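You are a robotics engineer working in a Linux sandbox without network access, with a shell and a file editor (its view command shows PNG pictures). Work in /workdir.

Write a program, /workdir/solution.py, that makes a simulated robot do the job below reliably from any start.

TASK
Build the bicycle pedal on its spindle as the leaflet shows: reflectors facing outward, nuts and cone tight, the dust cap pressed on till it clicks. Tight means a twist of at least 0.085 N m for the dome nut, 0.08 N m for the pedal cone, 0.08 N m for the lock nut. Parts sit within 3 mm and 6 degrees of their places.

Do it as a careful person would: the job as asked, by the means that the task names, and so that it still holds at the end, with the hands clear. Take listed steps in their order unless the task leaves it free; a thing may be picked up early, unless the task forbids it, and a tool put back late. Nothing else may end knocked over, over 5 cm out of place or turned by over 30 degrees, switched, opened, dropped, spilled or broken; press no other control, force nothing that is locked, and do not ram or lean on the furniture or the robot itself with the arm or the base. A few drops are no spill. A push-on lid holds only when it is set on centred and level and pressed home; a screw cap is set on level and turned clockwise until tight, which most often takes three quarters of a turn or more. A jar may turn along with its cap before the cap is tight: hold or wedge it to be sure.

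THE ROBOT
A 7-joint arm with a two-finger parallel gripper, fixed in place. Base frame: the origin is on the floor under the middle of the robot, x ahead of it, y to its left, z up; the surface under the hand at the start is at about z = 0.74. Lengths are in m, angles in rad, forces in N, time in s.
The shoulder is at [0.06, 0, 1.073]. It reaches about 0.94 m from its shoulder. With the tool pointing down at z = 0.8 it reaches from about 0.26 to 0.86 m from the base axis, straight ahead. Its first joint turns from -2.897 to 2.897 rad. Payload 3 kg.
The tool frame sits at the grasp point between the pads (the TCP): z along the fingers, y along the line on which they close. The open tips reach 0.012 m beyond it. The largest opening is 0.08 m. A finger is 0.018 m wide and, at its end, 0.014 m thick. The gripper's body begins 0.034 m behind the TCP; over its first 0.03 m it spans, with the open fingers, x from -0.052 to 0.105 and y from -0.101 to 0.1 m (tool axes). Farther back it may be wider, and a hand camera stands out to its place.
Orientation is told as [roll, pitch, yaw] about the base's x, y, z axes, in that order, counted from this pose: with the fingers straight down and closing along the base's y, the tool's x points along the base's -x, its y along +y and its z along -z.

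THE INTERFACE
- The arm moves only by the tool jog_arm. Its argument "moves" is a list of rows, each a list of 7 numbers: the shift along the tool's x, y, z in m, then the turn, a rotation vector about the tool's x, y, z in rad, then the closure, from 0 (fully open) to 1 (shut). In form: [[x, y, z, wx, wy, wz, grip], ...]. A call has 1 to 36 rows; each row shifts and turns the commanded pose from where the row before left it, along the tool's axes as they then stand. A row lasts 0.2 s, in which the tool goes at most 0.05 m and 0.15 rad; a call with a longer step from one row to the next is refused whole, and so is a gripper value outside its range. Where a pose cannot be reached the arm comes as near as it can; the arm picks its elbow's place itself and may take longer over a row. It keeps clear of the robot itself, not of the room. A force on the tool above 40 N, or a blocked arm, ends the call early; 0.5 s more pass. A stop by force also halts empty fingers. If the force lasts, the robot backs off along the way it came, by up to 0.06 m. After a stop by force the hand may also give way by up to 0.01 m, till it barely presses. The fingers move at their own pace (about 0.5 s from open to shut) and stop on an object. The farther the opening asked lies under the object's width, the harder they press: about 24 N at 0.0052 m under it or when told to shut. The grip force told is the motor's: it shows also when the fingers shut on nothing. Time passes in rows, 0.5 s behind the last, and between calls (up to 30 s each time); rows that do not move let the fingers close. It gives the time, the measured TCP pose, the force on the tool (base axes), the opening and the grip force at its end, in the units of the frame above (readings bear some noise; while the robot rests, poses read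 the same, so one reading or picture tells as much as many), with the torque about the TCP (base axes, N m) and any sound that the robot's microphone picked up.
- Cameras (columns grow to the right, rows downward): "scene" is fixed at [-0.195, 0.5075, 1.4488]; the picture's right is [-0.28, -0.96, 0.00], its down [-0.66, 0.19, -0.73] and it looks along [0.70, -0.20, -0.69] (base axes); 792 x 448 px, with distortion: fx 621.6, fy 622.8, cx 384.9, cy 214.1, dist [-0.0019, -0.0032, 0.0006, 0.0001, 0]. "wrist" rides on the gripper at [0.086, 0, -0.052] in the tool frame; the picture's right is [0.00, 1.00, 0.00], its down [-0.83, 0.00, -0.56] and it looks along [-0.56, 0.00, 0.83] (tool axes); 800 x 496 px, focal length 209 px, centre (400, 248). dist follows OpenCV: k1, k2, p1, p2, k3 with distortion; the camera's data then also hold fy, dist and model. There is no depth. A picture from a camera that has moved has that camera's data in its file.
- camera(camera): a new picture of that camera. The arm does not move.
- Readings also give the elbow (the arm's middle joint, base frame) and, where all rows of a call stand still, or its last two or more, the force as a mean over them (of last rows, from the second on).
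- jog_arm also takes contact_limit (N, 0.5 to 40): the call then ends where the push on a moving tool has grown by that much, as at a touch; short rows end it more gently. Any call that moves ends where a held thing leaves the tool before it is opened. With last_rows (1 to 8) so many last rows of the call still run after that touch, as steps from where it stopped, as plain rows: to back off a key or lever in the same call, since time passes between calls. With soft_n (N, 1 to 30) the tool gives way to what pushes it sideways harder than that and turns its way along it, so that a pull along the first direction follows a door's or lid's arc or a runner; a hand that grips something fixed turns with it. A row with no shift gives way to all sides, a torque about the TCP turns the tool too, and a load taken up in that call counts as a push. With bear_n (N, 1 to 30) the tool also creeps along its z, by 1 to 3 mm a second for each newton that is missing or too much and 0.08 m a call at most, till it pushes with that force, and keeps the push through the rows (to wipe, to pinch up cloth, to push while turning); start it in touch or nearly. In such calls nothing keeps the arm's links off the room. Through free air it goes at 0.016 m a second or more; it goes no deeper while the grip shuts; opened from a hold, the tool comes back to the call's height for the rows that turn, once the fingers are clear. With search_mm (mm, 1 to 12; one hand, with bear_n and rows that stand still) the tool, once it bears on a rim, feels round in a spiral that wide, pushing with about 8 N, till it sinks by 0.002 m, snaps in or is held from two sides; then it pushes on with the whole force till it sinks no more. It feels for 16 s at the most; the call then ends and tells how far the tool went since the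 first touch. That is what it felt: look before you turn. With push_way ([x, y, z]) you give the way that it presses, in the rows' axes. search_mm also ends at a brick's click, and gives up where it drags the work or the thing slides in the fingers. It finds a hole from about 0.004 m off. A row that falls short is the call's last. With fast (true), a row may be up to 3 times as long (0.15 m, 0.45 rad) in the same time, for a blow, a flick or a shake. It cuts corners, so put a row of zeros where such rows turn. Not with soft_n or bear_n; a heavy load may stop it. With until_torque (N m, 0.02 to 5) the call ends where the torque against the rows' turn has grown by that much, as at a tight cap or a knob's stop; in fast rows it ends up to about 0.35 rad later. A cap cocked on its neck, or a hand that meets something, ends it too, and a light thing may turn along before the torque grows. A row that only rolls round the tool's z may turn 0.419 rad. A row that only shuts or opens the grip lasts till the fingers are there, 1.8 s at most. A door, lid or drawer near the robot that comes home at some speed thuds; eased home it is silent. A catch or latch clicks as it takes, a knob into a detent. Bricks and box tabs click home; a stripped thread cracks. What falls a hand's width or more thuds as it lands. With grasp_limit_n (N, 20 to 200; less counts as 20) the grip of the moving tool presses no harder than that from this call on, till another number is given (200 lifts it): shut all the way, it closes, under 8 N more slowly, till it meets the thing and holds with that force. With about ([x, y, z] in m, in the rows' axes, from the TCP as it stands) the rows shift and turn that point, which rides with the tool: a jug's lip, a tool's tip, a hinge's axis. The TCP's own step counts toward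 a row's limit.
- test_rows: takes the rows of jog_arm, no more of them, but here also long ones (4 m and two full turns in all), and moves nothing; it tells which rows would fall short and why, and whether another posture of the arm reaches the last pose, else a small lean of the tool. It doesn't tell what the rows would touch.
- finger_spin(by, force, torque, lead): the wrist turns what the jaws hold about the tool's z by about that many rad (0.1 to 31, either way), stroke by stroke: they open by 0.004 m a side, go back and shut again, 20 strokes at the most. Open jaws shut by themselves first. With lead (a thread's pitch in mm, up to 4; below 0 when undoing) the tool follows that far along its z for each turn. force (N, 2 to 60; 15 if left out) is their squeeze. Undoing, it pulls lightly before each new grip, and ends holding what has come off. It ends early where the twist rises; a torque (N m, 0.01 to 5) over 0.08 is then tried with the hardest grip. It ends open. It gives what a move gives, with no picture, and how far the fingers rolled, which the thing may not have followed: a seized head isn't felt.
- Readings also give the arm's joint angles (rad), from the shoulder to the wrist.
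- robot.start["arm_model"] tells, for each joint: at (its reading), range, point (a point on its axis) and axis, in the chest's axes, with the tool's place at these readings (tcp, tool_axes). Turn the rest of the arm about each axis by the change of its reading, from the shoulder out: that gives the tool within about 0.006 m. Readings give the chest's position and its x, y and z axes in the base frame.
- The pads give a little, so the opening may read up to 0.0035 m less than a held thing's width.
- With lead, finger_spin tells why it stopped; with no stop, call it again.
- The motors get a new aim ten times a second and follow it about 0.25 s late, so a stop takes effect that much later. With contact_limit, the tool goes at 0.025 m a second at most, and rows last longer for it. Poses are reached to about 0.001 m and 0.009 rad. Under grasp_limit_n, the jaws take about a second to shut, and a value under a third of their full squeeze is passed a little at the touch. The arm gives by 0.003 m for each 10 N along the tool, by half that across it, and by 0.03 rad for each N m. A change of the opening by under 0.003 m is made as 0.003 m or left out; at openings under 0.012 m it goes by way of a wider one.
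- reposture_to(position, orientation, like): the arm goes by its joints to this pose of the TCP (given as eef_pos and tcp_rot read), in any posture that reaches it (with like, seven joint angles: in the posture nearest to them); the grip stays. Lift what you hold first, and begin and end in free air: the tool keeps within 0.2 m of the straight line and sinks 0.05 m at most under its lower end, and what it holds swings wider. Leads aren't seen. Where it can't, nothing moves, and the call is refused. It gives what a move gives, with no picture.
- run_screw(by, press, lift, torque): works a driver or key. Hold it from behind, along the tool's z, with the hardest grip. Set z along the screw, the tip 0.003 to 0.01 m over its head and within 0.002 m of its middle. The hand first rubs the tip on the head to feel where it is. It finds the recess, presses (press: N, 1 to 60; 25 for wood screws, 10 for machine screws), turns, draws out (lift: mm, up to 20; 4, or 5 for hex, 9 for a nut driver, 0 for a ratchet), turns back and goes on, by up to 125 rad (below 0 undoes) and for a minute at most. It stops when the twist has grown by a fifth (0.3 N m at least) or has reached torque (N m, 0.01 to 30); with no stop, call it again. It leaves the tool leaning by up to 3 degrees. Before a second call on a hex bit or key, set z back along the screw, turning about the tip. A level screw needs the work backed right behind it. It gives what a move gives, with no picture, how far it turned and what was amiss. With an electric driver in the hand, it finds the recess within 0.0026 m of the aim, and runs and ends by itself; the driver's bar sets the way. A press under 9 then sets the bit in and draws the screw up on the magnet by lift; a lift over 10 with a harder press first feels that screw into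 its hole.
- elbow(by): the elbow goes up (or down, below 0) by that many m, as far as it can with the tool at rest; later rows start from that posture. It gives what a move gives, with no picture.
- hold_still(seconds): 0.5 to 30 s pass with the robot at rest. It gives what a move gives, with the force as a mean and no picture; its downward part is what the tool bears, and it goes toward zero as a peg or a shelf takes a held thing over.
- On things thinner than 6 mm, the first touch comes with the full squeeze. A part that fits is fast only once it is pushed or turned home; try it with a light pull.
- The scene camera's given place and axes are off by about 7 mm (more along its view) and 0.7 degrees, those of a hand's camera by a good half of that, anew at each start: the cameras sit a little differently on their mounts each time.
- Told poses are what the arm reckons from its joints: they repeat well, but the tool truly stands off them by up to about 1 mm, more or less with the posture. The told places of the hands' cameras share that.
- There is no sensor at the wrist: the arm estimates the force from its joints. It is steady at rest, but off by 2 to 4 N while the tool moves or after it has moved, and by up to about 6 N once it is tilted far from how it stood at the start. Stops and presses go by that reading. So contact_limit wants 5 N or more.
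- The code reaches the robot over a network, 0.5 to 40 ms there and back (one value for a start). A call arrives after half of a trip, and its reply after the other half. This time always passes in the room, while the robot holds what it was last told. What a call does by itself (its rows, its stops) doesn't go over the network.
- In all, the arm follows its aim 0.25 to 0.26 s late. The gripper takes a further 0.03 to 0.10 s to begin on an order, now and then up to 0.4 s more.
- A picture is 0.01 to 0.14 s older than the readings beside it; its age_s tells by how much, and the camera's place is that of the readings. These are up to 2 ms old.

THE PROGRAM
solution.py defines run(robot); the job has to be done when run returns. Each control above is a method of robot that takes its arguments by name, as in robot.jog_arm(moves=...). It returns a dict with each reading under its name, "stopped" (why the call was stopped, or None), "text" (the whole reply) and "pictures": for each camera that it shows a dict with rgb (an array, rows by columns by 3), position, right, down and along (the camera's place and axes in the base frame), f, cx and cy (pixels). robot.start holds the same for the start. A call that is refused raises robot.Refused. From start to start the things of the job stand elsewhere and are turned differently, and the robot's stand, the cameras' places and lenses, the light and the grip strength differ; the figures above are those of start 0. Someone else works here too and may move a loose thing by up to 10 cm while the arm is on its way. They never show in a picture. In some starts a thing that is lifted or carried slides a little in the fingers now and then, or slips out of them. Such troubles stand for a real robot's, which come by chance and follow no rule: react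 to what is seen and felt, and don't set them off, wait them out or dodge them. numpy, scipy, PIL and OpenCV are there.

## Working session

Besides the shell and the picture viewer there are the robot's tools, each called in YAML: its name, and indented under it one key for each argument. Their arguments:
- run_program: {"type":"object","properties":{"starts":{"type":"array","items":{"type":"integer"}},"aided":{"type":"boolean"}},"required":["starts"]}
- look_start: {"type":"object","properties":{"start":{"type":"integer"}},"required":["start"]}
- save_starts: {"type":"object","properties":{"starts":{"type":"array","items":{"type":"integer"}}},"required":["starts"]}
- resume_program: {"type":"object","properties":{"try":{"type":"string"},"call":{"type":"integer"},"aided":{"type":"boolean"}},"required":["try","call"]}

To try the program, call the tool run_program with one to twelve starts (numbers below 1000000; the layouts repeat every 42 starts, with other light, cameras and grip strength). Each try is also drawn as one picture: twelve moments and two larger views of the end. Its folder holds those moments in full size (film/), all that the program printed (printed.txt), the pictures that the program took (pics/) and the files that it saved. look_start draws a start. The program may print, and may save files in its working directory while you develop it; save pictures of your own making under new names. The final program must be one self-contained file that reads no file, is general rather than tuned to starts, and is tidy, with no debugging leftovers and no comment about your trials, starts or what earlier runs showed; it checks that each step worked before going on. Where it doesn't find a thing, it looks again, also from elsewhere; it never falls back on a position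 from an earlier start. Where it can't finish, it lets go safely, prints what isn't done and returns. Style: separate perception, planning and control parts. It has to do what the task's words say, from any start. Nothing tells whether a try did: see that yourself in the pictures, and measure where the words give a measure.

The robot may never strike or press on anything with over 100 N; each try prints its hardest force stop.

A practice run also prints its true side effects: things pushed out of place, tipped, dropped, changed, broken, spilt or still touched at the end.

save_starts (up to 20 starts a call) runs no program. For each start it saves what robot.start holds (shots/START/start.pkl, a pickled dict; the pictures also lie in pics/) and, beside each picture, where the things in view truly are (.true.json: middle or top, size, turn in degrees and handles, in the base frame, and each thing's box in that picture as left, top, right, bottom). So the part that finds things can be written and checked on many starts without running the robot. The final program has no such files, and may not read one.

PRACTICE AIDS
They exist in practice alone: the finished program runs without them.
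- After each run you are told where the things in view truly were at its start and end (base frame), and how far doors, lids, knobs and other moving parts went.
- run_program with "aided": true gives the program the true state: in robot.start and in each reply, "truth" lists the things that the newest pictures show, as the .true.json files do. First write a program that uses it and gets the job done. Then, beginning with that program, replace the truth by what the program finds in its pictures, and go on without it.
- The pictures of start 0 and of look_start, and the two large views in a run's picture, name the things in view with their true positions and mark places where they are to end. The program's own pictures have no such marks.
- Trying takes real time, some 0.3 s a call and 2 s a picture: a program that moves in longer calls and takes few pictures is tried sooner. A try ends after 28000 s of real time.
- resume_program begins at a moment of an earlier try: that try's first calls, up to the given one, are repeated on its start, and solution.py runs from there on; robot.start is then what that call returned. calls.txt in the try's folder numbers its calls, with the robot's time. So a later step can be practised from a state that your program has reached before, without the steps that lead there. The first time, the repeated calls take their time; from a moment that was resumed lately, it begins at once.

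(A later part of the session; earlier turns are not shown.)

```bash
cd /workdir; cat src/c_search.py
```

```text
TABLE_RGB = np.array([101, 130, 110], np.float32)
SOFTNESS = (0.05, 0.05, 0.12)
# Ranges of redness, yellowness and brightness, in a picture that is balanced on the green of the table.
COLOURS = {
    "table": [((-0.34, -0.14), (0.07, 0.27), (0.4, 1.7))],
    "steel": [((-0.11, 0.07), (-0.07, 0.11), (0.76, 9))],
    "black": [((-0.25, 0.15), (-0.07, 0.25), (-1, 0.38)), ((-0.11, 0.08), (-0.06, 0.11), (-1, 0.8))],
    "dark steel": [((-0.25, 0.15), (-0.07, 0.25), (-1, 0.42)), ((-0.11, 0.08), (-0.08, 0.11), (-1, 1.1))],
    "blue": [((-0.2, -0.03), (-0.28, -0.06), (0.2, 0.9))],
    "wood": [((0.13, 0.37), (0.16, 0.44), (0.35, 1.7))],
    "brass": [((-0.08, 0.33), (0.4, 1.0), (0.2, 9))],
    "pale brass": [((0.0, 0.15), (0.04, 0.42), (0.85, 9))],
    "orange": [((0.38, 1.5), (0.3, 1.2), (0.2, 9))],
}


def table_rgb(views):
    pixels = np.concatenate([view.image[::3, ::3].reshape(-1, 3) for view in views])
    red, green, blue = (pixels + np.float32(4)).T
    greenish = pixels[(green > 1.13 * red) & (green > 1.1 * blue)]
    return np.median(greenish, axis=0).astype(np.float32) if len(greenish) > 100 else TABLE_RGB


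def colour_map(image, colour):
    """How surely each pixel of a balanced picture has that colour (0 to 1)."""
    red, green, blue = cv2.split(image)
    level = (red + green + blue) / 3
    features = (red - green) / (level + 12), (green - blue) / (level + 12), level / float(TABLE_RGB.mean())
    return np.max([np.min([np.minimum(value - low, high - value) / soft + 0.5
                           for value, (low, high), soft in zip(features, ranges, SOFTNESS)], axis=0)
                   for ranges in COLOURS[colour]], axis=0).clip(0, 1)


def grid(centre, radius, step):
    span = np.arange(-radius, radius + step / 2, step)
    return np.stack([*np.meshgrid(span, span, indexing="ij"), np.zeros((len(span),) * 2)], -1) + centre


def blurred(level, spread):
    return cv2.GaussianBlur(level, (0, 0), spread)


def peaks(points, level, least):
    found = (level == cv2.dilate(level, np.ones((7, 7)))) & (level > least)
    return points[found][np.argsort(-level[found])]


class Evidence:
    """Views that are asked together which colour a point in the room has. Screens are left out of them."""

    def __init__(self, views, screens=()):
        self.views = views
        self.clear = [1 - view.silhouettes(screens) for view in views]
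        self.gains = {mounted: TABLE_RGB / table_rgb([view for view in views if bool(view.hand) == mounted])
                      for mounted in {bool(view.hand) for view in views}}
        self.maps = {}

    def readings(self, colour, points):
        """For each view, how surely a table of points has the colour, and how well the view shows them."""
        if colour not in self.maps:
            maps = (colour_map(view.image * self.gains[bool(view.hand)], colour) for view in self.views)
            self.maps[colour] = [np.dstack([255 * sure * clear, 255 * clear]).astype(np.uint8)
                                 for sure, clear in zip(maps, self.clear)]
        points = points.astype(np.float32)
        for view, layers in zip(self.views, self.maps[colour]):
            local = cv2.transform(points, inv(view.camera)[:3])
            depth = local[..., 2].clip(min=1)
            columns, rows = (local[..., i] / depth * float(view.focal[i]) + float(view.centre[i]) for i in (0, 1))
            sure, shown = cv2.split(cv2.remap(layers, columns, rows, cv2.INTER_LINEAR) / np.float32(255))
            yield sure, shown, float(view.focal[0]) / depth.clip(min=150)

    def share(self, colour, points):
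        """The share of the views that show the points in the colour; sharper views count more."""
        total, weight = 0, 0.05
        for sure, shown, sharpness in self.readings(colour, points):
            total, weight = total + sure * sharpness, weight + shown * sharpness
        return total / weight

    def ever(self, colour, points):
        """How surely any one view shows the points in the colour."""
        return np.max([sure * (sharpness > 0.3) for sure, _, sharpness in self.readings(colour, points)], axis=0)

    def patches(self, colour, points, least):
        """Those points of a grid where a patch some four steps wide has the colour, the surest first."""
        return peaks(points, blurred(self.share(colour, points) ** 2, 1.2), least)

    def match(self, pattern, poses):
        """How well a pattern of (points, colour, weight) fits at each of the poses."""
        return sum(weight * (self.share(colour, points @ poses[:, :3, :3].swapaxes(1, 2) + poses[:, None, :3, 3])
                             ** 2).mean(1) for points, colour, weight in pattern)

    def search(self, pattern, centre, radius, yaws, rounds=3):
        """The best upright pose of a pattern near centre, and its match."""
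        yaws, step = np.array(yaws, float), radius / 3
        spread = np.ptp(yaws) / max(len(yaws) - 1, 1)
        for _ in range(rounds):
            places = grid(centre, radius, step).reshape(-1, 3)
            poses = np.repeat([turn(z=yaw) for yaw in yaws], len(places), axis=0)
            poses[:, :3, 3] = np.tile(places, (len(yaws), 1))
            scores = self.match(pattern, poses)
            best = poses[scores.argmax()]
            centre, radius, step, spread = best[:3, 3], step, step / 2, spread / 2
            yaws = np.unique(yaw_of(best) + spread * np.arange(-2, 3))
        return best, scores.max()

    def tumble(self, pattern, pose, count=240):
        """The best pose of a pattern near a given one, however it may lean, and its match."""
        random, poses, middle = np.random.default_rng(0), pose[None], pattern[0][0].mean(0)
        for spread in 0.75 ** np.arange(9):
            steps = np.tile(np.eye(4), (count, 1, 1))
            steps[:, :3, :3] = Rotation.from_rotvec(random.normal(0, 0.3 * spread, (count, 3))).as_matrix()
            steps[:, :3, 3] = middle - steps[:, :3, :3] @ middle + random.normal(0, 6 * spread, (count, 3))
            poses = np.r_[poses, np.resize(poses, steps.shape) @ steps]
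            scores = self.match(pattern, poses)
            poses = poses[np.argsort(-scores)[:12]]
        return poses[0], scores.max()


def probes(shape, pose, near, far, count=70, tops_only=False):
    """Points over the ground whose distance from a shape lies in a range; inside, it is below zero."""
    corners = carry(pose, shape.skeleton)
    low, high = corners.min(0) - max(far, 0), corners.max(0) + max(far, 0)
    points = np.random.default_rng(0).uniform(np.r_[low[:2], max(low[2], 0)], high, (40000, 3))
    distances = shape.distance(carry(inv(pose), points))
    points = points[(distances > near) & (distances < far)]
    if tops_only:
        points = points[shape.distance(carry(inv(pose), points + [0, 0, 2.5])) > 0]
    return points[:count]


def rim(corners, margin, z=0.0, count=12):
    """Points round a rectangle, a margin outside it."""
    corners = corners + margin * np.sign(corners - corners.mean(0))
    points = np.concatenate([np.linspace(a, b, count, endpoint=False) for a, b in zip(corners, np.roll(corners, 1, 0))])
    return np.c_[points, np.full(len(points), z)]


def stand_pattern():
    return [(probes(STAND, np.eye(4), -2, -0.5, tops_only=True), "blue", 0.5), (rim(STAND_BASE, -5, 7), "blue", 0.5),
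            (rim(STAND_BASE, 8), "blue", -1.0), (rim(STAND_BASE, 12), "table", 0.3)]


def tray_pattern():
    pattern = [(rim(TRAY_BOARD, -7, 9.5), "wood", 0.7), (rim(TRAY_BOARD, 8), "wood", -0.7)]
    for kind, place in TRAY_PLACES[2:]:
        pattern.append((probes(kind.shape, place, -9, -0.5, 30), kind.colour, 0.3))
    return pattern


def leaflet_pattern():
    across, up = np.meshgrid(np.linspace(-202, 202, 16), [0.03, 0.2, 0.5, 0.8, 0.97])
    sheet = np.c_[across.ravel(), 165 * up.ravel(), 265 * up.ravel()]
    front = np.c_[across[0], np.full(16, -10), np.zeros(16)]
    sides = np.array([[222 * side, y, 0] for side in SIDES for y in (-10, 0, 10, 20)])
    return [(sheet, "steel", 0.3), (sheet[:16], "steel", 0.3), (sheet, "table", -1.0), (sheet[:16], "table", -0.5),
            (front, "table", 0.4), (sides, "table", 0.3)]


STAND_PATTERN, TRAY_PATTERN, LEAFLET_PATTERN = stand_pattern(), tray_pattern(), leaflet_pattern()


def on_table(point):
    return np.array([point[0], point[1], TABLE_Z])


def on_ground(points, fixtures):
    """The points, set down on the table, the tray or the stand's base."""
    points = points * [1, 1, 0]
    tops = [-shape.first_hit(carry(inv(pose), points), -pose[2, :3]) for shape, pose in fixtures]
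    return points + np.max(tops, axis=0).clip(TABLE_Z, TABLE_Z + 28.6)[..., None] * [0, 0, 1]


def find_work(evidence, centre, radius):
    """The poses of the pedal's tray, within a radius of centre, and of the stand beside it; or None."""
    seeds = evidence.patches("wood", grid(on_table(centre) + [0, 0, 10], radius, 20), 0.1)[:8]
    tray, match = best_of(evidence.search(TRAY_PATTERN, on_table(seed), 75, ALL_ROUND, 4) for seed in seeds)
    if match < 0.55:
        return None
    seeds = evidence.patches("blue", grid(on_table(tray[:3, 3]) + [0, 0, 12], 330, 12.5), 0.05)[:5]
    stand, match = best_of(evidence.search(STAND_PATTERN, on_table(seed), 30, ALL_ROUND[:12], 4) for seed in seeds)
    return (tray, stand) if match > 0.45 else None


def refined(evidence, pattern, pose):
    return evidence.search(pattern, pose[:3, 3], 12, yaw_of(pose) + np.arange(-2, 3) * 0.04)[0]


def follow_tray(tray, views):
    """The tray's pose: as it was, unless the views bear out another one nearby much better."""
    rough = Evidence(views).search(TRAY_PATTERN, tray[:3, 3], 120, yaw_of(tray) + np.arange(-4, 5) * 0.15, 5)[0]
    poses = [fit_pose(TRAY, guess, views, ON_TABLE, COARSE) for guess in (tray, rough)]
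    scores = [agreement(TRAY, pose, views) for pose in poses]
    return poses[int(scores[1] > scores[0] + 0.1)] if max(scores) > 0.3 else tray


def find_leaflet(evidence, stand):
    """The leaflet stands behind the work and faces the robot."""
    yaws = bearing_of(stand[:3, 3]) - pi / 2 + np.arange(-9, 10) * pi / 18
    seeds = grid(stand[:3, 3], 280, 140).reshape(-1, 3)
    rough = sorted((evidence.search(LEAFLET_PATTERN, seed, 60, yaws, 1) for seed in seeds), key=lambda pair: -pair[1])
    return best_of(evidence.search(LEAFLET_PATTERN, pose[:3, 3], 45, yaw_of(pose) + np.arange(-2, 3) * 0.08, 4)
                   for pose, _ in rough[:3])[0]


def own_points(kind, pose):
    """Points that have a part's colour from wherever they are seen. Upright steel faces only mirror the table."""
    points = probes(kind.shape, pose, -99, -0.8, 400, tops_only=kind.colour == "steel")
    return points[norm(carry(inv(pose), points)[:, :2], axis=1) > kind.bore][:70]


@lru_cache
def part_pattern(kind, rest):
    pose = kind.rests[rest]
    return [(own_points(kind, pose), kind.colour, 1.0), (probes(kind.shape, pose, 2, 5), kind.colour, -1.0)]


def surroundings(shape, pose, margin=9.0):
    """Points on the table a margin outside a shape's footprint."""
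    footprint, ways = carry(pose, shape.skeleton)[:, :2], polygon(1, 32)
    return np.c_[footprint[(ways @ footprint.T).argmax(1)] + margin * ways, np.full(32, TABLE_Z)]


def lowest(shape, pose):
    return carry(pose, shape.skeleton)[:, 2].min()


def lookalikes(kind, pose):
    """The poses in which a part fills about the same room, beginning with the given one."""
    middle = shift(*kind.shape.middle)
    spins = QUARTERS[::1 if kind is TREAD_KIND else 2] if kind.period == 2 * pi else (0,)
    poses = [pose @ middle @ turn(z=spin) @ turn(x=flip) @ inv(middle)
             for flip in (0, pi)[:1 + kind.two_ended] for spin in spins]
    return [shift(z=lowest(kind.shape, pose) - lowest(kind.shape, other)) @ other for other in poses]


def hollowness(kind, pose, views, screens):
    """Above zero if the views show a part's hollows where they should be, below zero if they show plain faces.

    A hollow is darker than the face beside it, or much lighter where the table shows through it.
    """
    local, total, weight = np.reshape(kind.hollows, (-1, 3)), 0.0, 4.0
    for view in views if len(local) else ():
        pixels = view.project(carry(pose, local))
        shown = view.frames(pixels) & ~kind.shape.hides(local, carry(inv(pose), view.eye))
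        shown &= ~view.blocked(carry(pose, local), screens)
        level = sum(cv2.remap(view.image, (pixels + offset)[None].astype(np.float32), None, cv2.INTER_LINEAR)[0].mean(1)
                    for offset in polygon(0.7, 4)) + 10
        darker = (level[1::2] - level[::2]) / (level[1::2] + level[::2])
        distinct = shown[::2] * shown[1::2] * (norm(pixels[::2] - pixels[1::2], axis=1) / 4).clip(max=1)
        total += distinct @ (np.maximum(darker, -darker - 0.15).clip(0, 0.3) - 0.13)
        weight += distinct.sum()
    return 2 * total / weight


def settle(kind, guesses, views, screens, restarts=ROUND_ABOUT):
    """The pose of a resting part that the nearest views bear out best, and its agreement with them.

    A part that is thought to be upright has to look much better upside down before that is believed.
    """
    def bonus(pose):
        faith = 0.12 if tilt_of(guesses[0]) < 0.5 else 0.03
        return hollowness(kind, pose, views, screens) + faith * (pose[:3, 2] @ guesses[0][:3, 2] > 0)

    middle = carry(guesses[0], [kind.shape.middle])
    views = [view for view in views if view.frames(view.project(middle), 8)[0] and not view.blocked(middle, screens)[0]]
    views = sorted(views, key=lambda view: norm(view.eye - middle))[:4]
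    if not views:
        return guesses[0], 0.0
    if abs(guesses[0][2, 2]) < 0.999:
        sigma = np.array([20, 20, 1.0, 0.05, 0.05, 0.5])
    elif kind is REFLECTOR_KIND:
        sigma = np.array([5, 5, 0.02, 0.01, 0.01, 0.15])
    else:
        sigma = ON_TABLE * [1, 1, 1, 1, 1, 1 if kind.period else 1e-4]
    return best_fit(kind.shape, guesses, views, sigma, screens, restarts, bonus, pivot=shift(*kind.shape.middle))


def search_near(evidence, kind, rest, seed):
    """Where a part's pattern fits best, resting in that way on the level of the seed; and its match."""
    period = kind.period if rest == 0 else 2 * pi
    footprint = norm(carry(kind.rests[rest], kind.shape.skeleton)[:, :2], axis=1).max()
    yaws = np.arange(0, period - 0.01, pi / 12) if period else [0]
    return evidence.search(part_pattern(kind, rest), seed, 0.8 * footprint, yaws, 4)


def standing_sightings(evidence, kind, seeds, screens):
    """(pose, merit) of whatever may be a part of that kind, upright on the bare table."""
    for seed in seeds:
        pose, match = search_near(evidence, kind, 0, on_table(seed))
        around = surroundings(kind.shape, pose)
        covered = np.any([shape.distance(carry(inv(at), around + [0, 0, 2])) < 5 for shape, at in screens], axis=0)
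        bare = np.maximum(evidence.ever("table", around[None])[0], covered).mean()
        if match > 0.2 and bare > 0.55:
            guesses = [guess for guess in lookalikes(kind, pose) if tilt_of(guess) < 1]
            pose, score = settle(kind, guesses, evidence.views, screens, ROUND_ABOUT[::3])
            yield pose, match + score - 0.6 * (1 - bare)


def find_parts(views, parts, centre, screens):
    """Gives each of the loose parts the best sighting of its kind, if there is a convincing one."""
    evidence, found = Evidence(views, screens), []
    for kind in dict.fromkeys(part.kind for part in parts):
        seeds = evidence.patches(kind.colour, grid(on_table(centre) + [0, 0, 5], 520, 3), 0.1)
        if len(seeds):
            seeds = seeds[evidence.share("table", seeds[:, None] + np.c_[polygon(32, 16), [-5] * 16]).mean(1) > 0.25]
        found += [(kind, *sighting) for sighting in standing_sightings(evidence, kind, seeds, screens)]
    taken = []
    for kind, pose, merit in sorted(found, key=lambda sighting: -sighting[2]):
        part = next((part for part in parts if part.lost and part.kind is kind), None)
        middle = carry(pose, kind.shape.middle)
        if merit > CONVINCING and part and all(shape.distance(carry(inv(at), middle)) > 4 for shape, at in taken):
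            part.pose, part.lost = pose, False
            taken.append((kind.shape, pose))
            note('found', kind.name, ps(pose), '%.2f' % merit)  #D


def fresh_patches(evidence, earlier, kind, ground):
    """Places over a grid on the ground where a part's colour shows that was not there earlier, the surest first."""
    levels = [evidence.share(kind.colour, points) ** 2 * (1 - earlier.share(kind.colour, points))
              for points in (ground + [0, 0, 4], ground + [0, 0, 18])]
    level = np.max([blurred(level, kind.width / 12) - 1.5 * blurred(level, kind.width / 3) for level in levels], axis=0)
    on_top = (ground[..., 2] > TABLE_Z) | (blurred(earlier.ever("table", ground), 10) > 0.1)
    return peaks(ground, level * on_top, 0.03)


def stray_sightings(evidence, earlier, kind, seeds, screens):
    """(pose, merit) of whatever may be a part of that kind, fallen anyhow. What was there earlier does not count."""
    def fresh(rest, pose, match):
        return match - max(0, earlier.match(part_pattern(kind, rest), pose[None])[0]), rest, pose

    def best_distinct(options):
        kept = []
        for match, rest, pose in sorted(options, key=lambda option: -option[0]):
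            if match > 0.1 and all(rest != other or norm((pose - at)[:2, 3]) > 8 for _, other, at in kept):
                kept.append((match, rest, pose))
        return kept[:4]

    level = [fresh(rest, *search_near(evidence, kind, rest, seed)) for seed in seeds for rest in range(len(kind.rests))]
    leaning = [fresh(rest, *evidence.tumble(part_pattern(kind, rest), pose)) for _, rest, pose in level]
    for options, doubt in ((level, 0), (leaning, 0.12)):
        for match, rest, pose in best_distinct(options):
            spins = np.arange(6 if rest and kind.shape.radius < 30 else 1) * pi / 6
            guesses = [guess for spin in spins for guess in lookalikes(kind, pose @ turn(z=spin) @ kind.rests[rest])]
            pose, score = settle(kind, guesses, evidence.views, screens, ROUND_ABOUT[::3])
            note('  lead', kind.name, rest, doubt, carry(pose, kind.shape.middle).round(), 'tilt %.0f %.2f %.2f' % (np.degrees(tilt_of(pose)), match, score))  #D
            yield pose, match + score - doubt


SEEN, SEATED, CONVINCING = 0.42, 0.6, 0.85
FRAME_PLAY = np.array([0.7, 0.7, 0.3, 0.008, 0.008, 0.04])


def hold_at_rest(kind, pose, view, screens):
    """The pose, in the tool frame, of a part that the jaws have just closed on, centred and perhaps squared."""
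    axis = kind.shape.middle * [0, 0, 1]
    centred = view.tool @ shift(y=-carry(inv(view.tool) @ pose, axis)[1]) @ inv(view.tool) @ pose
    guesses = [centred]
    if kind.period and tilt_of(pose) < 0.3:
        askew = heading_of(view.tool) - yaw_of(pose)
        guesses.append(centred @ turn(z=wrap(askew, pi / 3 if kind is LOCK_NUT_KIND else pi / 2)))
    axes = turn(z=heading_of(view.tool))[:3, :3]
    rocking = 0.02 if kind is REFLECTOR_KIND else 0.005
    sigma = [1.5, 0.3, 0.02, 0.005, rocking, 0.1 if kind.period else 1e-4]
    seen, score = best_fit(kind.shape, guesses, [view], sigma, screens, np.outer(np.arange(-5, 6), axes[:, 0]),
                           axes=axes, pivot=shift(*axis))
    seen = seen if score > 0.3 else guesses[-1]
    note('  at rest: off', (inv(view.tool) @ pose)[:2, 3].round(1), 'change', (inv(view.tool) @ (seen - centred))[:3, 3].round(2), np.degrees(rotvec(seen @ inv(centred))).round(1), '%.2f' % score)  #D
    return inv(view.tool) @ seen


def hold_in_flight(kind, hold, view, screens):
    """The hold anew: in the fingers a part may slide down, and a long one may swing between them."""
    long = kind.tall or kind is PLATE_KIND
    sigma = [0.15 + 2 * abs(view.tool[2, 0]), 0.15, 2.0, 0.005, 0.03 if long else 0.005, 0.04 if kind.period else 1e-4]
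    guesses = [view.tool @ shift(z=4 + slide) @ turn(y=swing) @ shift(z=-4) @ hold
               for slide in np.arange(0, 9, 1.5) for swing in ((0, -0.1, 0.1) if long else (0,))]
    how = dict(things=screens, axes=view.tool[:3, :3], pivot=shift(*carry(inv(hold), [0, 0, 4])))
    kept = fit_pose(kind.shape, view.tool @ hold, [view], sigma, **how)
    seen, score = best_fit(kind.shape, guesses, [view], sigma, **how)
    seen = seen if score > agreement(kind.shape, kept, [view], screens) + 0.04 else kept
    note('  in flight: change', (inv(view.tool) @ seen - hold)[:3, 3].round(2), np.degrees(rotvec(inv(view.tool) @ seen @ inv(hold))).round(1), '%.2f %.2f <- %.2f' % (score, agreement(kind.shape, kept, [view]), agreement(kind.shape, view.tool @ hold, [view])))  #D
    return inv(view.tool) @ seen


def colour_shares(evidence, colour, points, screens=()):
    """For each view, the share of those points that are in plain sight which have the colour."""
    shares = []
    for view, (sure, _, _) in zip(evidence.views, evidence.readings(colour, points[None])):
        free = ~view.blocked(points, screens)
        shares.append(sure[0] @ free / max(free.sum(), 5))
    return np.array(shares)


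def fit_seated(kind, seat, views, screens):
    """The pose of a part that is in its seat, or askew or stuck over it; and how surely it is there (0 to 1)."""
    evidence = Evidence(views)
    if kind is REFLECTOR_KIND:
        top = np.array([[x, y, 57.5] for x in (0, 1.5, 3) for y in (-3, 0, 3)])
        shares = np.array([colour_shares(evidence, kind.colour, carry(seat, top + [0, 0, rise])) for rise in range(30)])
        note('  orange', shares[0].round(2), np.round(shares.min(1)[:14:2], 2))  #D
        return seat @ shift(z=max(0, np.argmax(np.r_[shares.min(1), 0] < 0.5) - 9)), 1.3 * shares[0].max()
    points = own_points(kind, np.eye(4))
    if kind is RACE_KIND:
        poses = [seat @ shift(z=rise) for rise in np.arange(0, TABLE_Z + SPINDLE_TIP - seat[2, 3] - 15, 3)]
        return seat, min(1, 10 * max(colour_shares(evidence, kind.colour, carry(pose, points), screens).min() for pose in poses))
    spins = {TREAD_KIND: np.arange(-4, 5) * 0.14, LOCK_NUT_KIND: np.arange(4) * pi / 12}.get(kind, (0,))
    sigma = [0.4, 0.4, 1.0, 0.005, 0.005, 0.08 if kind.period else 1e-4]
    down = best_fit(kind.shape, [seat @ turn(z=spin) for spin in spins], views, sigma, screens)
    stuck = best_fit(kind.shape, [seat @ upright(0, 0, rise, spin) for rise in np.arange(2, 13, 2) for spin in spins[::2]],
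                     views, sigma, screens)
    pose, score = stuck if stuck[1] > down[1] + 0.05 else down
    note('  edges %.2f %.2f' % (down[1], stuck[1]), colour_shares(evidence, kind.colour, carry(pose, points), screens).round(2))  #D
    return pose, (score + min(1, colour_shares(evidence, kind.colour, carry(pose, points), screens).mean() / 0.7)) / 2
```

```bash
cd /workdir; cat src/d_planning.py src/e_arm.py
```

```text
# ======================================================================================
# Planning
# ======================================================================================

UPPER_ARM, FOREARM, HAND_LENGTH, WRIST_OFFSET = 326.6, 392.8, 207.0, 88.0
TWIST_RANGE, LEAST_BEND = (-2.0, 3.55), -0.25
SPARE_GAP = 14.0
CRUISE = 98.0
LOOKOUT_Z = 1065.0


def outward_of(tool):
    """The direction away from the shoulder and across the fingers, in the tool frame."""
    way = (tool[:3, 3] - SHOULDER) @ tool[:3, :2]
    return way / norm(way)


def wrist_of(tool):
    return carry(tool, [*(-WRIST_OFFSET * outward_of(tool)), -HAND_LENGTH])


def reach_left(tool):
    return UPPER_ARM + FOREARM - norm(wrist_of(tool) - SHOULDER)


def forearm_of(wrist):
    """The direction from the wrist to the elbow, with the elbow up."""
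    span = min(norm(SHOULDER - wrist), UPPER_ARM + FOREARM)
    way = (SHOULDER - wrist) / norm(SHOULDER - wrist)
    up = np.array([0, 0, 1]) - way[2] * way
    cosine = (FOREARM ** 2 - UPPER_ARM ** 2 + span ** 2) / (2 * span * FOREARM)
    return cosine * way + np.sqrt(max(1 - cosine ** 2, 0)) * up / norm(up)


def reachable(tool, spare=4.0):
    x, y = outward_of(tool)
    twists = twist_of(tool), twist_of(tool) + wrap(np.arctan2(-y, -x) - twist_of(tool))
    forearm = -forearm_of(wrist_of(tool)) @ tool[:3, :3]
    return (reach_left(tool) >= spare and norm(tool[:2, 3]) > 290
            and np.arctan2(forearm[:2] @ [x, y], forearm[2]) > LEAST_BEND
            and TWIST_RANGE[0] <= min(twists) and max(twists) <= TWIST_RANGE[1])


def drawn_in(tool, spare=8.0):
    """The pose, brought toward the shoulder as far as the arm's length demands."""
    inward = upright(0, 0, 0, bearing_of(tool[:3, 3]))[:3, 0] * -2
    while reach_left(tool) < spare:
        tool = shift(*inward) @ tool
    return tool


def arm_balls(tool):
    """Centres and radii of balls that fill the wrist and the forearm, whose motor and bar lie on the left."""
    wrist, outward = wrist_of(tool), tool[:3, :2] @ outward_of(tool)
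    left, back = np.cross(outward, tool[:3, 2]), forearm_of(wrist)
    balls = [(carry(tool, [0, 0, -z]), 48) for z in (125, 160, 200, 245)]
    balls += [(wrist + 44 * outward, 50), (wrist, 50), (wrist + 42 * left, 54), (wrist + 84 * left, 54)]
    balls += [(wrist + 80 * left + along * back, 42) for along in (45, 85, 125, 165)]
    balls += [(wrist + along * back, 62) for along in (200, 245, 290, 340, 390)]
    return tuple(map(np.array, zip(*balls)))


def gap_between(shape, pose, other, other_pose):
    apart = norm(carry(pose, shape.middle) - carry(other_pose, other.middle)) - shape.radius - other.radius
    if apart > 25:
        return apart
    relative = inv(other_pose) @ pose
    return min(other.distance(carry(relative, shape.skeleton)).min(),
               shape.distance(carry(inv(relative), other.skeleton)).min())


def clearances(tool, gap, obstacles, load=()):
    """How far the hand, the arm and the load stay from each obstacle, and the hand's body from the table."""
    bodies = [(hand_shape(round(gap)), tool), (CAMERA_HOUSING, tool), *((shape, tool @ hold) for shape, hold in load)]
    centres, radii = arm_balls(tool)
    body = np.r_[hand_shape(0).corners[0], hand_shape(0).corners[1], CAMERA_HOUSING.corners[0]]
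    found = [carry(tool, body)[:, 2].min() - TABLE_Z]
    for shape, pose in obstacles:
        links = (shape.distance(carry(inv(pose), centres)) - radii).min()
        found.append(min(links, *(gap_between(*body, shape, pose) for body in bodies)))
    return np.array(found)


def crowding(distances, wanted=15.0):
    """A cost that grows as obstacles come nearer than wanted, and steeply once they touch."""
    return np.sum((1 - distances / wanted).clip(min=0) ** 2) + 10 * np.sum((2.5 - distances).clip(min=0))


def ranked(options, extra_cost, limit):
    """(cost, option) pairs under a limit, the cheapest first, once extra_cost, which is slow to find, is added."""
    heap = [(cost, index, False, option) for index, (cost, option) in enumerate(options)]
    heapify(heap)
    while heap and heap[0][0] < limit:
        cost, index, complete, option = heappop(heap)
        if complete:
            yield cost, option
        else:
            heappush(heap, (cost + extra_cost(option), index, True, option))


def twist_cost(tool):
    return 0.3 * ((twist_of(tool) - TWIST_MIDDLE) / TWIST_SPAN) ** 4


def lean_cost(lean):
    return abs(lean) + 2 * lean ** 2


def between(start, goal, share):
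    swivel = swivel_between(start, goal)
    spin = rotvec(inv(start) @ turn(z=-swivel) @ goal)
    return nudged(start, share * np.r_[(goal - start)[:3, 3], 0, 0, swivel]) @ turn(*(share * spin))


def path_length(start, goal, stride, sweep):
    """Into how many steps of at most stride and sweep the way between two poses divides."""
    swivel = swivel_between(start, goal)
    spin = norm(rotvec(inv(start) @ turn(z=-swivel) @ goal))
    return max(1, int(np.ceil(max(norm((goal - start)[:3, 3]) / stride, (abs(swivel) + spin) / sweep) - 1e-6)))


def route(start, goal, gap, obstacles, load=()):
    """Waypoints up, across and down to the goal, at the lowest height that clears everything."""
    best, most = None, -np.inf
    hang = max([TIP] + [-carry(goal @ hold, shape.skeleton)[:, 2].min() + goal[2, 3] for shape, hold in load])
    lowest = max(start[2, 3], goal[2, 3], TABLE_Z + CRUISE + hang)
    for height in [*np.arange(lowest, 1130, 25), max(lowest, 1130)]:
        a, b = (drawn_in(shift(z=height - pose[2, 3]) @ pose, min(8, reach_left(pose))) for pose in (start, goal))
        count = path_length(a, b, 20, 0.2)
        room = np.inf
        for share in np.arange(count + 1) / count:
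            room = min(room, clearances(between(a, b, share), gap, obstacles, load).min())
            if room < most:
                break
        if room > most:
            best, most = [a, b, goal], room
        if most > 18:
            break
    return best


def tipped_outward(tool, angle):
    """The pose with the fingertips swung away from the shoulder, about the TCP."""
    bearing = bearing_of(tool[:3, 3])
    return nudged(tool, np.r_[0, 0, 0, angle * np.sin(bearing), -angle * np.cos(bearing), 0])


def within_reach(place, heading):
    """The pose, fingers down, that comes nearest to a place."""
    return drawn_in(tool_pose(place * np.r_[[max(1, 330 / norm(place[:2]))] * 2, 1], heading))


def lookout(place, aside=0.0):
    """A pose high over everything, from which a place and its surroundings are seen."""
    bearing = bearing_of(place)
    return within_reach(carry(upright(*place[:2], LOOKOUT_Z, bearing), [-60, aside, 0]), bearing)


def viewpoints(place, twists, obstacles):
    """Free poses that point at a place on the table from close by, one for each twist where there is one."""
    for twist in twists:
        aimed = tool_pose(on_table(place), bearing_of(place) + twist)
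        tools = (tipped_outward(aimed, lean) @ shift(z=-distance)
                 for distance in (130, 190, 260) for lean in (0, 0.15, 0.3, 0.45, 0.6, -0.3))
        yield from islice((tool for tool in tools if reachable(tool) and clearances(tool, OPEN, obstacles).min() > 20), 1)


@dataclass
class Grasp:
    tool: np.ndarray
    width: float


class Room:
    """What there is round the hand: known obstacles, and evidence of where the table is bare."""

    def __init__(self, obstacles, evidence):
        self.obstacles, self.evidence = obstacles, evidence

    def cost(self, tool, width):
        gap = width + SPARE_GAP
        tips = carry(tool, [[x, side * (gap / 2 + y), TIP] for side in SIDES for x in (-11, 0, 11) for y in (0, 8, 16)])
        low = tips[:, 2].min() < TABLE_Z + 15
        tips[:, 2] = TABLE_Z
        unknown = 1 - self.evidence.ever("table", tips[None]).mean()
        sight = carry(tool, [*PAD[[9, 95, 99]], CAMERA_MOUNT[:3, 3]])
        hidden = sum(shape.hides(*np.split(carry(inv(pose), sight), [3]), 3).mean() for shape, pose in self.obstacles)
        return crowding(clearances(tool, gap, self.obstacles)) + 4 * unknown * low + 2 * hidden

    def free_spots(self, near):
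        """Bare places on the table, well away from everything, at three distances from the robot; with their costs."""
        points = grid(on_table(near), 600, 10)
        bare = 10 * cv2.distanceTransform((self.evidence.ever("table", points) > 0.5).astype(np.uint8), cv2.DIST_L2, 3)
        apart = np.min([shape.distance(carry(inv(pose), points + [0, 0, 5])) for shape, pose in self.obstacles], axis=0)
        cost = 3 * (80 - bare).clip(min=0) + (130 - apart).clip(min=0) + 0.1 * norm(points - near, axis=-1)
        spots = []
        for radius in (480, 590, 690):
            ring = abs(norm(points[..., :2], axis=-1) - radius) < 45
            spots.append((cost[ring].min() / 50, points[ring][cost[ring].argmin()]))
        return [(cost - min(cost for cost, _ in spots), spot) for cost, spot in spots]


def fitting_grasps(kind, pose, room, use_cost=lambda hold: 0):
    """Grasps of a standing part in holds that suit its fitting, the best first."""
    options = []
    height = max(kind.grip_height, TABLE_Z + TIP + 0.8 - pose[2, 3])
    for heading in kind.headings if tilt_of(pose) < 0.3 else ():
        straight = pose @ tool_pose((0, 0, height), heading)
        for slant in np.arange(0, kind.slant + 1e-6, 0.017):
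            tool = tipped_outward(straight, slant)
            if reachable(tool):
                cost = twist_cost(tool) + 5 * slant + 20 * abs(tool[2, 1]) + use_cost(inv(straight) @ pose)
                options.append((cost, Grasp(tool, kind.width)))
                break
    return (grasp for _, grasp in ranked(options, lambda grasp: room.cost(grasp.tool, grasp.width), 10))


def leaning_grasps(kind, pose):
    """Grasps of a resting part with level jaws and the hand leaning about them, each with its cost."""
    height = kind.shape.skeleton[:, 2].max()
    level = max(height / 2, height - 11)
    point = carry(pose, [0, 0, level if tilt_of(pose) < 2.4 else height - level])
    for heading, width in kind.grips:
        across = pose[:3, :3] @ [-np.sin(heading), np.cos(heading), 0]
        for lean in np.radians(np.arange(-55, 51, 5)) if abs(across[2]) < 0.13 else ():
            tool_at_zero = tool_pose((0, 0, 0), np.arctan2(-across[0], across[1]), lean)
            pad = carry(tool_at_zero, PAD)
            z = max(point[2] - pad[:, 2].mean(), TABLE_Z + 0.8 - pad[:, 2].min())
            touching = pad[abs(pad[:, 2] + z - point[2]) < 3].mean(0)
            for aside in (0, -4, 4):
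                tool = shift(*(point - touching + aside * np.cross(across, [0, 0, 1]))[:2], z) @ tool_at_zero
                if reachable(tool):
                    cost = 0.05 * (width - kind.width) + abs(aside) / 4 + 0.2 * (reach_left(tool) < 10)
                    yield cost + lean_cost(lean) + twist_cost(tool), Grasp(tool, width)


def landings(kind, hold, width, spots, room, overturned):
    """(cost, tool pose) pairs that leave a held part upright at a spot, or an overturned one on its side."""
    level = lean_of(hold[:3, 2])
    level -= np.sign(level) * pi / 2 * overturned
    options = []
    for short in np.unique(np.array([0, 0.5, 1]) * min(kind.steadiness, abs(level))) if abs(level) < 1.4 else ():
        lean = level - np.sign(level) * short
        tool = tool_pose((0, 0, 0), 0, lean)
        foot, tips = carry(tool @ hold, kind.shape.skeleton)[:, 2].min(), carry(tool, PAD)[:, 2].min() - 0.5
        cost = lean_cost(lean) + 2 * short / kind.steadiness + max(foot - tips, 0)
        for (spot_cost, spot), twist in product(spots, np.arange(12) * pi / 6):
            tool = tool_pose(spot - [0, 0, min(foot, tips)], bearing_of(spot) + twist, lean)
            if reachable(tool, 15):
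                inward = max(0, -np.cos(twist) * np.sin(lean))
                options.append((cost + spot_cost + twist_cost(tool) + inward, tool))
    return ranked(options, lambda tool: room.cost(tool, width), 30)


def moving_grasps(kind, pose, spots, room):
    """Grasps to bring a part that is too far away, hemmed in or not upright to one of the spots, the best first."""
    def further_cost(grasp):
        cost = room.cost(grasp.tool, grasp.width)
        ways = landings(kind, inv(grasp.tool) @ pose, grasp.width, spots, room, tilt_of(pose) > 2.4) if cost < 30 else ()
        return cost + next(iter(ways), (np.inf,))[0]

    return (grasp for _, grasp in ranked(leaning_grasps(kind, pose), further_cost, 35))


def hops(kind):
    """Offsets from its seat at which a part is tried, one after the other."""
    yield np.eye(4)
    for size in (0.7, 1.4, 2.1):
        if kind in (FRAME_KIND, PLATE_KIND):
            yield from (turn(z=side * size * 0.035) for side in SIDES)
        yield from (shift(x, y) for x, y in polygon(size, 4 if size < 1 else 6))


# ======================================================================================
# Control
# ======================================================================================

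class Unfinished(Exception):
    """The job cannot be finished."""


class Setback(Exception):
    """A step went wrong in a way that another attempt may mend."""


class NoGrasp(Setback):
    """The hand cannot get at a part in the way that is needed."""


class Dropped(Setback):
    def __str__(self):
        return "the part has left the fingers"


class Arm:
    """Moves the hand to poses in the base frame, keeping track of the pose last commanded."""

    def __init__(self, robot):
        self.robot, self.reading = robot, robot.start
        self.mount = CAMERA_MOUNT
        self.closure = float(np.clip(1 - self.gap / OPEN, 0, 1)) if self.reading["grasp_force"] < 5 else 1.0
        self.offset = np.zeros(3)
        self.aim = self.measured

    @property
    def gap(self):
        return 1000 * self.reading["finger_gap"]

    @property
    def force(self):
        return np.array(self.reading["wrist_force"])

    @property
    def measured(self):
        """The tool's pose by the last reading, shifted into the frame in which the hand camera is told."""
        axes = Rotation.from_euler("xyz", self.reading["tcp_rot"]).as_matrix() @ POINTING_DOWN[:3, :3]
        return make_pose(axes, 1000 * np.array(self.reading["eef_pos"]) + self.offset)

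    def call(self, control, **arguments):
        try:
            return getattr(self.robot, control)(**arguments)
        except self.robot.Refused as refusal:
            raise Setback(f"the robot refused a call: {refusal}") from refusal

    def look(self):
        view = View(self.call("camera", camera="wrist")["pictures"]["wrist"], self.mount, self.gap)
        change = 0.8 * (view.tool - self.measured)[:3, 3]
        self.offset = self.offset + change
        self.aim = shift(*change) @ self.aim
        return view

    def rows_to(self, goals, stride, sweep):
        """Rows that lead straight from goal to goal, and the commanded pose after each."""
        rows, poses = [], [self.aim]
        for goal in goals:
            start = poses[-1]
            count = path_length(start, goal, stride, sweep)
            for share in np.arange(1, count + 1) / count:
                step = inv(poses[-1]) @ between(start, goal, share)
                slide, swing = step[:3, 3].round(1), rotvec(step).round(3)
                rows.append([*map(float, slide / 1000), *map(float, swing), self.closure])
                poses.append(poses[-1] @ shift(*slide) @ turn(*swing))
        return rows, poses

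    def can_reach(self, *goals):
        return "every row is in reach" in self.call("test_rows", moves=self.rows_to(goals, 200, 0.6)[0][:36])["text"]

    def raise_elbow(self):
        """The elbow drifts aside as the arm works, while the plans count on its being up."""
        way = wrist_of(self.aim) - SHOULDER
        aside = (1000 * np.array(self.reading["elbow"]) - SHOULDER) @ [-way[1], way[0], 0] / norm(way[:2])
        if abs(aside) > 60:
            self.reading = self.call("elbow", by=0.2)
            note('  elbow %.0f -> %.0f' % (aside, (1000 * np.array(self.reading["elbow"]) - SHOULDER) @ [-way[1], way[0], 0] / norm(way[:2])), (self.measured - self.aim)[:3, 3].round(1))  #D

    def move(self, *goals, stride=40.0, sweep=0.14, sync=True, **limits):
        """Returns whether the hand came to the last goal without a stop."""
        rows, poses = self.rows_to(goals, stride, sweep)
        for first in range(0, len(rows), 36):
            self.reading = self.call("jog_arm", moves=rows[first:first + 36], **limits)
            stop = self.reading["stopped"]
            if stop:
                self.aim = self.stop_pose(poses[first:first + 37]) if "row's line" in stop else self.measured
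                if "left the tool" in stop:
                    raise Dropped
                return False
        self.aim = poses[-1]
        slack = (self.measured - self.aim)[:3, 3]
        self.aim = shift(*(0.3 * slack * (sync and norm(slack) < 1.5))) @ self.aim
        return True

    def stop_pose(self, poses):
        """After a touch, the commanded pose is that point of the rows' path which lies nearest to the tool."""
        measured, options = self.measured, []
        for start, end in zip(poses, poses[1:]):
            way, rest = (np.r_[step[:3, 3], 100 * rotvec(step)] for step in (inv(start) @ end, inv(start) @ measured))
            share = np.clip(way @ rest / max(way @ way, 1e-9), 0, 1)
            options.append((norm(rest - share * way), between(start, end, share)))
        miss, pose = min(options, key=lambda option: option[0])
        return pose if miss < 3 else measured

    def go(self, *goals, **options):
        """Moves through free air, and makes sure of having arrived."""
        for _ in range(3):
            if not self.move(*goals, goals[-1], **options):
                raise Setback(f"the arm was stopped: {self.reading['stopped']}")
            miss = inv(self.aim) @ self.measured
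            if norm(miss[:3, 3]) < 1.6 and norm(rotvec(miss)) < 0.013:
                return
            self.aim, goals = self.measured, goals[-1:]
        if norm(miss[:3, 3]) > 4:
            raise Setback("the arm does not reach its goal")

    def reach_down(self, goal):
        """Lowers the open hand round a part, gently."""
        for _ in range(2):
            if self.move(goal, goal, goal, stride=4, contact_limit=9):
                break
        if norm((self.measured - goal)[:3, 3]) > 2.5:
            raise Setback("the hand does not come down to the part")

    def press(self, goal, most):
        """Pushes down harder and harder at a pose, up to that many N. Returns whether something has clicked."""
        for depth in np.arange(0, 14, 1.5):
            free = self.move(shift(z=-depth) @ goal, shift(z=-depth) @ goal, stride=1.5, sync=False)
            note('  pressed', self.reading.get('heard'), self.force, (self.measured - goal)[:3, 3].round(1))  #D
            if "snap" in self.reading.get("heard", ""):
                return True
            if not free or self.force[2] > most or (self.measured - goal)[2, 3] < -3:
                break
        return False

    def jaws(self, gap):
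        self.closure = float(np.clip(1 - gap / OPEN, 0, 1))
        self.reading = self.call("jog_arm", moves=[[0.0] * 6 + [self.closure]])

    def roll(self, angle):
        self.move(self.aim @ turn(z=angle), self.aim @ turn(z=angle))

    def strokes(self, count, angle, start):
        """Turns a nut clockwise stroke by stroke, beginning and ending with open jaws at the pose start."""
        def rows(roll, closure):
            return [[0.0] * 6 + [closure]] + [[0.0] * 5 + [roll / 3, closure]] * 3 + [[0.0] * 6 + [closure]]

        for first in range(0, count, 3):
            stroke = rows(angle, 1.0) + rows(-angle, self.closure)
            self.reading = self.call("jog_arm", moves=stroke * min(3, count - first))
            if "thud" in self.reading.get("heard", ""):
                raise Setback("something has fallen")
            if self.reading["stopped"]:
                self.aim = self.measured
                self.jaws(OPEN * (1 - self.closure))
            self.go(start)

    def spin(self, start, **how):
        """A stroke of the robot's own nut turning, which ends with open jaws. Returns whether the twist was reached."""
        self.go(start)
        self.reading = self.call("finger_spin", **how)
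        self.aim, self.closure = self.measured, float(np.clip(1 - self.gap / OPEN, 0, 1))
        note('  spin', how['torque'], self.reading['text'][self.reading['text'].find('fingers rolled'):][:64].replace('\n', ' '))  #D
        return "twist at the wrist rose" in self.reading["text"]
```

```bash
cd /workdir; cat src/f_workshop.py
```

```text
# ======================================================================================
# Finding and fetching parts
# ======================================================================================

class Workshop:
    """Knows where things are, and fetches parts."""

    def __init__(self, arm):
        self.arm = arm
        self.stand = self.tray = self.leaflet = self.evidence = None
        self.parts = []
        self.held = self.hold = self.taken_with = None

    def fixtures(self):
        things = (STAND, self.stand), (TRAY, self.tray), (LEAFLET, self.leaflet)
        return [(shape, pose) for shape, pose in things if pose is not None]

    def obstacles(self, *but):
        return self.fixtures() + [(part.kind.shape, part.pose) for part in self.parts
                                  if not part.lost and part not in (self.held, *but)]

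    def screens(self, part, *but):
        """The things that may hide a part from the camera."""
        at = self.arm.aim if part is self.held else part.pose
        return [(shape, pose) for shape, pose in self.obstacles(part, *but) if norm((pose - at)[:2, 3]) < 130 + shape.radius]

    def room(self, *but):
        return Room(self.obstacles(*but), self.evidence)

    def load(self):
        return [(self.held.kind.shape, self.hold)] if self.held else []

    def travel(self, goal):
        self.arm.go(*route(self.arm.aim, goal, self.arm.gap, self.obstacles(), self.load()))
        self.arm.raise_elbow()

    def look_from(self, tool):
        self.travel(tool)
        view = self.arm.look()
        view.hand += [(shape, view.tool @ hold) for shape, hold in self.load()]
        return view

    def rise(self, height):
        self.arm.go(drawn_in(shift(z=max(0, height - self.arm.aim[2, 3])) @ self.arm.aim, 4), stride=15)

    # ---- Finding ----

    def first_views(self):
        """The pictures at the start, then ones from a sweep high over the tables."""
        pictures = self.arm.robot.start["pictures"]
        yield View(pictures["scene"])
        yield View(pictures["wrist"], self.arm.mount, self.arm.gap)
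        first = bearing_of(self.arm.aim[:3, 3])
        for bearing in (*np.arange(first, 1.9, 0.5), *np.arange(1.5, -1.9, -0.5)):
            self.arm.go(lookout(carry(upright(*SHOULDER, bearing), [520, 0, 0])))
            yield self.arm.look()

    def find_fixtures(self):
        """Finds the tray, the stand and the leaflet; returns the views from above that showed them."""
        self.rise(LOOKOUT_Z)
        for view in self.first_views():
            work = find_work(Evidence([view]), SHOULDER, 900)
            if work:
                tray, stand = work
                near = np.sign(wrap(bearing_of(self.arm.aim[:3, 3]) - bearing_of(stand[:3, 3]))) or 1
                views = [self.look_from(lookout(stand[:3, 3], 130 * side)) for side in (near, -near)]
                evidence = Evidence(views)
                work = find_work(evidence, tray[:3, 3], 150)
                if work:
                    self.tray, self.stand = work
                    self.leaflet = find_leaflet(evidence, self.stand)
                    return views
        raise Unfinished("the stand and the tray of the pedal's kit were not found")

    def beside_stand(self, side):
        place = self.stand[:3, 3] + carry(turn(z=yaw_of(self.leaflet)), [270 * side, -20, 190])
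        return within_reach(place, bearing_of(place))

    def survey(self):
        """Looks at the stand from all round, which also shows how the hand camera sits, and finds the parts."""
        far = self.find_fixtures()
        side = np.sign(wrap(bearing_of(self.arm.aim[:3, 3]) - bearing_of(self.stand[:3, 3]))) or 1
        far.append(self.look_from(self.beside_stand(side)))
        place = self.stand[:3, 3] + [0, 0, 170]
        near = [self.look_from(drawn_in(tool_pose(place, bearing_of(place) + twist) @ shift(x=-15)))
                for twist in np.radians([-100, -45, 10, 65, 120, 180])]
        far.append(self.look_from(self.beside_stand(-side)))
        self.stand, self.arm.mount, score = calibrate(refined(Evidence(near), STAND_PATTERN, self.stand), near, far)
        note('stand', ps(self.stand), 'cal %.2f' % score, (inv(CAMERA_MOUNT) @ self.arm.mount)[:3, 3].round(1))  #D
        if score < 0.5:
            raise Setback("the pictures of the stand do not agree")
        self.evidence = Evidence(near + far)
        self.leaflet = refined(self.evidence, LEAFLET_PATTERN, self.leaflet)
        self.tray = fit_pose(TRAY, refined(self.evidence, TRAY_PATTERN, self.tray), near + far, ON_TABLE, COARSE)
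        note('tray', ps(self.tray), 'leaflet', ps(self.leaflet))  #D
        self.parts = [Part(kind, self.tray @ place, place) for kind, place in TRAY_PLACES]
        loose = [Part(kind, self.stand, lost=True) for kind in LOOSE_KINDS]
        find_parts(near + far, loose, self.stand[:3, 3], self.obstacles(), any_way=False)
        self.parts += loose

    def look_into_tray(self, views):
        """Follows the tray if it has been moved, and finds lost parts that are at their places in it."""
        self.tray = follow_tray(self.tray, views)
        for part in self.parts:
            if part.place is not None:
                pose, score = settle(part.kind, [self.tray @ part.place], views, self.screens(part))
                note(' tray', ps(self.tray), part.kind.name, part.lost, '%.2f' % score)  #D
                if score > SEEN or not part.lost:
                    part.pose, part.lost = pose if score > SEEN else self.tray @ part.place, False

    def locate(self, part):
        """Searches for a lost part: where it was last known, then ever farther afield. Returns whether it is found."""
        views = []
        around = carry(upright(*self.stand[:3, 3], yaw_of(self.leaflet)),
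                       [[0, -170, 0], [-220, -170, 0], [-220, 40, 0], [220, 40, 0], [220, -170, 0]])
        for places, twists in (([part.pose[:3, 3]], (0, 1.6, pi)), (around, (0.3,)), (around[::-1], (2.4,))):
            for place in places:
                views += [self.look_from(tool) for tool in viewpoints(place, twists, self.obstacles())]
            if views:
                self.look_into_tray(views)
                lost = [other for other in self.parts if other.lost]
                find_parts(views, lost, self.stand[:3, 3], self.obstacles(), any_way=True)
                if not part.lost:
                    return True
        return False

    def confirm(self, part, views):
        """Checks that a part is where it was thought to be, and takes its pose anew."""
        guesses = lookalikes(part.kind, part.pose) if part.place is None else [part.pose]
        pose, score = settle(part.kind, guesses, views, self.screens(part))
        note(' confirm', part.kind.name, ps(pose), 'moved %.1f' % norm((pose - part.pose)[:3, 3]), '%.2f' % score)  #D
        if score < SEEN:
            part.lost = True
            raise Setback(f"the {part.kind.name} is not where it was")
        part.pose = pose

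    # ---- Fetching ----

    def pick(self, part, plan):
        """Takes a part with the grasp that plan() gives, planning anew if the part turns out to rest otherwise."""
        def as_expected(distance, angle):
            change = inv(expected) @ part.pose
            return norm(change[:3, 3]) < distance and norm(rotvec(change)) < angle

        arm, views = self.arm, []
        for distance in (1.5, 3, 5, 5):
            grasp, expected = plan(), part.pose
            if not views or norm(rotvec(inv(arm.aim) @ grasp.tool)) > 0.3 or norm((arm.aim - grasp.tool)[:2, 3]) > 25:
                self.rise(TABLE_Z + 110)
                arm.jaws(grasp.width + SPARE_GAP)
                views.append(self.look_from(drawn_in(shift(z=max(45, TABLE_Z + 110 - grasp.tool[2, 3])) @ grasp.tool)))
                self.confirm(part, views)
            if as_expected(distance, distance / 30):
                arm.go(drawn_in(shift(z=26) @ part.pose @ inv(expected) @ grasp.tool, 4))
                views.append(arm.look())
                self.confirm(part, views)
                if as_expected(distance + 3, 0.2):
                    return self.grip(part, Grasp(part.pose @ inv(expected) @ grasp.tool, grasp.width))
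        raise Setback(f"the pictures of the {part.kind.name} do not agree")

    def grip(self, part, grasp):
        """Lowers the open hand from over a part, closes it, looks how it holds the part, and lifts that."""
        arm, kind = self.arm, part.kind
        arm.reach_down(grasp.tool)
        arm.jaws(0)
        if not 0.7 * kind.width < arm.gap < grasp.width + 3:
            raise Setback(f"the jaws closed to {arm.gap:.1f} mm on the {kind.name}")
        view = arm.look()
        tag(kind.name + ' gripped')  #D
        self.held, self.hold, self.taken_with = part, hold_at_rest(kind, part.pose, view, self.screens(part)), view.tool
        part.place = None
        note(' took', kind.name, 'gap %.1f' % arm.gap, 'lean %.0f twist %.0f' % (np.degrees(lean_of(arm.aim[2, :3])), np.degrees(twist_of(arm.aim))), 'hold', ps(POINTING_DOWN @ self.hold))  #D
        self.rise(arm.aim[2, 3] + 25)

    def check_hold(self):
        """Looks at how the part hangs in the fingers."""
        if self.arm.gap < 0.5 * self.held.kind.width:
            raise Dropped
        self.hold = hold_in_flight(self.held.kind, self.hold, self.arm.look(), self.screens(self.held))

    def release(self, opening=10):
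        part, self.held = self.held, None
        part.pose = self.arm.measured @ self.hold
        self.arm.jaws(self.arm.gap + opening)

    def landing(self, part, hold, width, spots, *via):
        """The best pose in which the arm can set a part down, coming by way of some others; or None."""
        ways = landings(part.kind, hold, width, spots, self.room(part), tilt_of(part.pose) > 2.4)
        return next((tool for _, tool in islice(ways, 12) if self.arm.can_reach(*via, shift(z=70) @ tool, tool)), None)

    def put_down(self):
        """Leaves the held part on the table, upright or one step nearer to that; failing this, where it was taken."""
        arm, part = self.arm, self.held
        spots = self.room().free_spots(part.pose[:3, 3])
        for rise in (60, 12):
            tool = self.landing(part, self.hold, arm.gap, spots)
            tool = self.taken_with if tool is None else tool
            if rise > 20 or norm((tool - arm.aim)[:2, 3]) > 10 or norm(rotvec(inv(tool) @ arm.aim)) > 0.3:
                self.travel(drawn_in(shift(z=60) @ tool, 4))
                self.check_hold()
        arm.go(drawn_in(shift(z=rise) @ tool, 4))
        for _ in range(2):
            arm.move(shift(z=-0.5) @ tool, stride=1.5, contact_limit=6)
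        overturned = tilt_of(part.pose) > 2.4
        self.release()
        self.rise(TABLE_Z + 120)
        if tool is not self.taken_with:
            part.pose, part.lost = upright(*on_table(part.pose[:3, 3]), yaw_of(part.pose)), overturned

    def bring_closer(self, part):
        """Moves a part to a free spot within easy reach."""
        def plan():
            spots = self.room(part).free_spots(part.pose[:3, 3])
            for grasp in islice(moving_grasps(part.kind, part.pose, spots, self.room(part)), 25):
                above = drawn_in(shift(z=60) @ grasp.tool)
                if self.arm.can_reach(above, grasp.tool) and self.landing(
                        part, inv(grasp.tool) @ part.pose, grasp.width, spots, above) is not None:
                    return grasp
            raise NoGrasp(f"there is no way to take the {part.kind.name}")

        self.pick(part, plan)
        self.put_down()

    def fetch(self, part, use_cost):
        """Ends with the part in the fingers, in a hold that suits its fitting."""
        def plan():
            for grasp in fitting_grasps(part.kind, part.pose, self.room(part), use_cost):
                return grasp
            raise NoGrasp(f"the {part.kind.name} cannot be taken as it rests")

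        if self.held:
            self.put_down()
        for _ in range(4):
            if part.lost and not self.locate(part):
                raise Unfinished(f"the {part.kind.name} is nowhere to be seen")
            try:
                return self.pick(part, plan)
            except NoGrasp:
                self.bring_closer(part)
        raise Setback(f"the {part.kind.name} does not come to rest upright")

    def clear_the_way(self):
        """Brings closer those parts that are out of reach, or that the growing pedal would hem in."""
        def attempt(part):
            if self.held:
                self.put_down()
            room = Room([*self.fixtures(), (WHOLE_PEDAL, self.stand)], self.evidence)
            if (not part.lost or self.locate(part)) and not any(fitting_grasps(part.kind, part.pose, room)):
                with suppress(NoGrasp):
                    self.bring_closer(part)

        for part in self.parts:
            if part.place is None:
                self.persist(lambda: attempt(part))

    # ---- Mending ----

    def persist(self, action, attempts=8):
        """Repeats an action until it goes through, drawing the hand back after each setback."""
        for _ in range(attempts):
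            try:
                return action()
            except Setback as setback:
                print(f"Setback: {setback}.")
                note('SETBACK', setback, self.arm.aim[:3, 3].round())  #D
                self.draw_back()
        raise Unfinished("there were too many setbacks")

    def draw_back(self):
        """Lifts the hand clear, and takes note if it has lost what it held."""
        for _ in range(2):
            with suppress(Setback):
                if self.held and self.arm.gap < 0.5 * self.held.kind.width:
                    self.held.pose, self.held.lost, self.held = self.arm.measured @ self.hold, True, None
                if not self.held and self.arm.closure == 1:
                    self.arm.jaws(self.arm.gap + 10)
                return self.rise(max(TABLE_Z + 170, self.arm.aim[2, 3] + 20))

    def withdraw(self):
        """Leaves what the hand holds on the table, and lifts the hand clear of everything."""
        def attempt():
            if self.held:
                self.put_down()
            self.rise(LOOKOUT_Z)

        with suppress(Unfinished):
            self.persist(attempt, 3)
```

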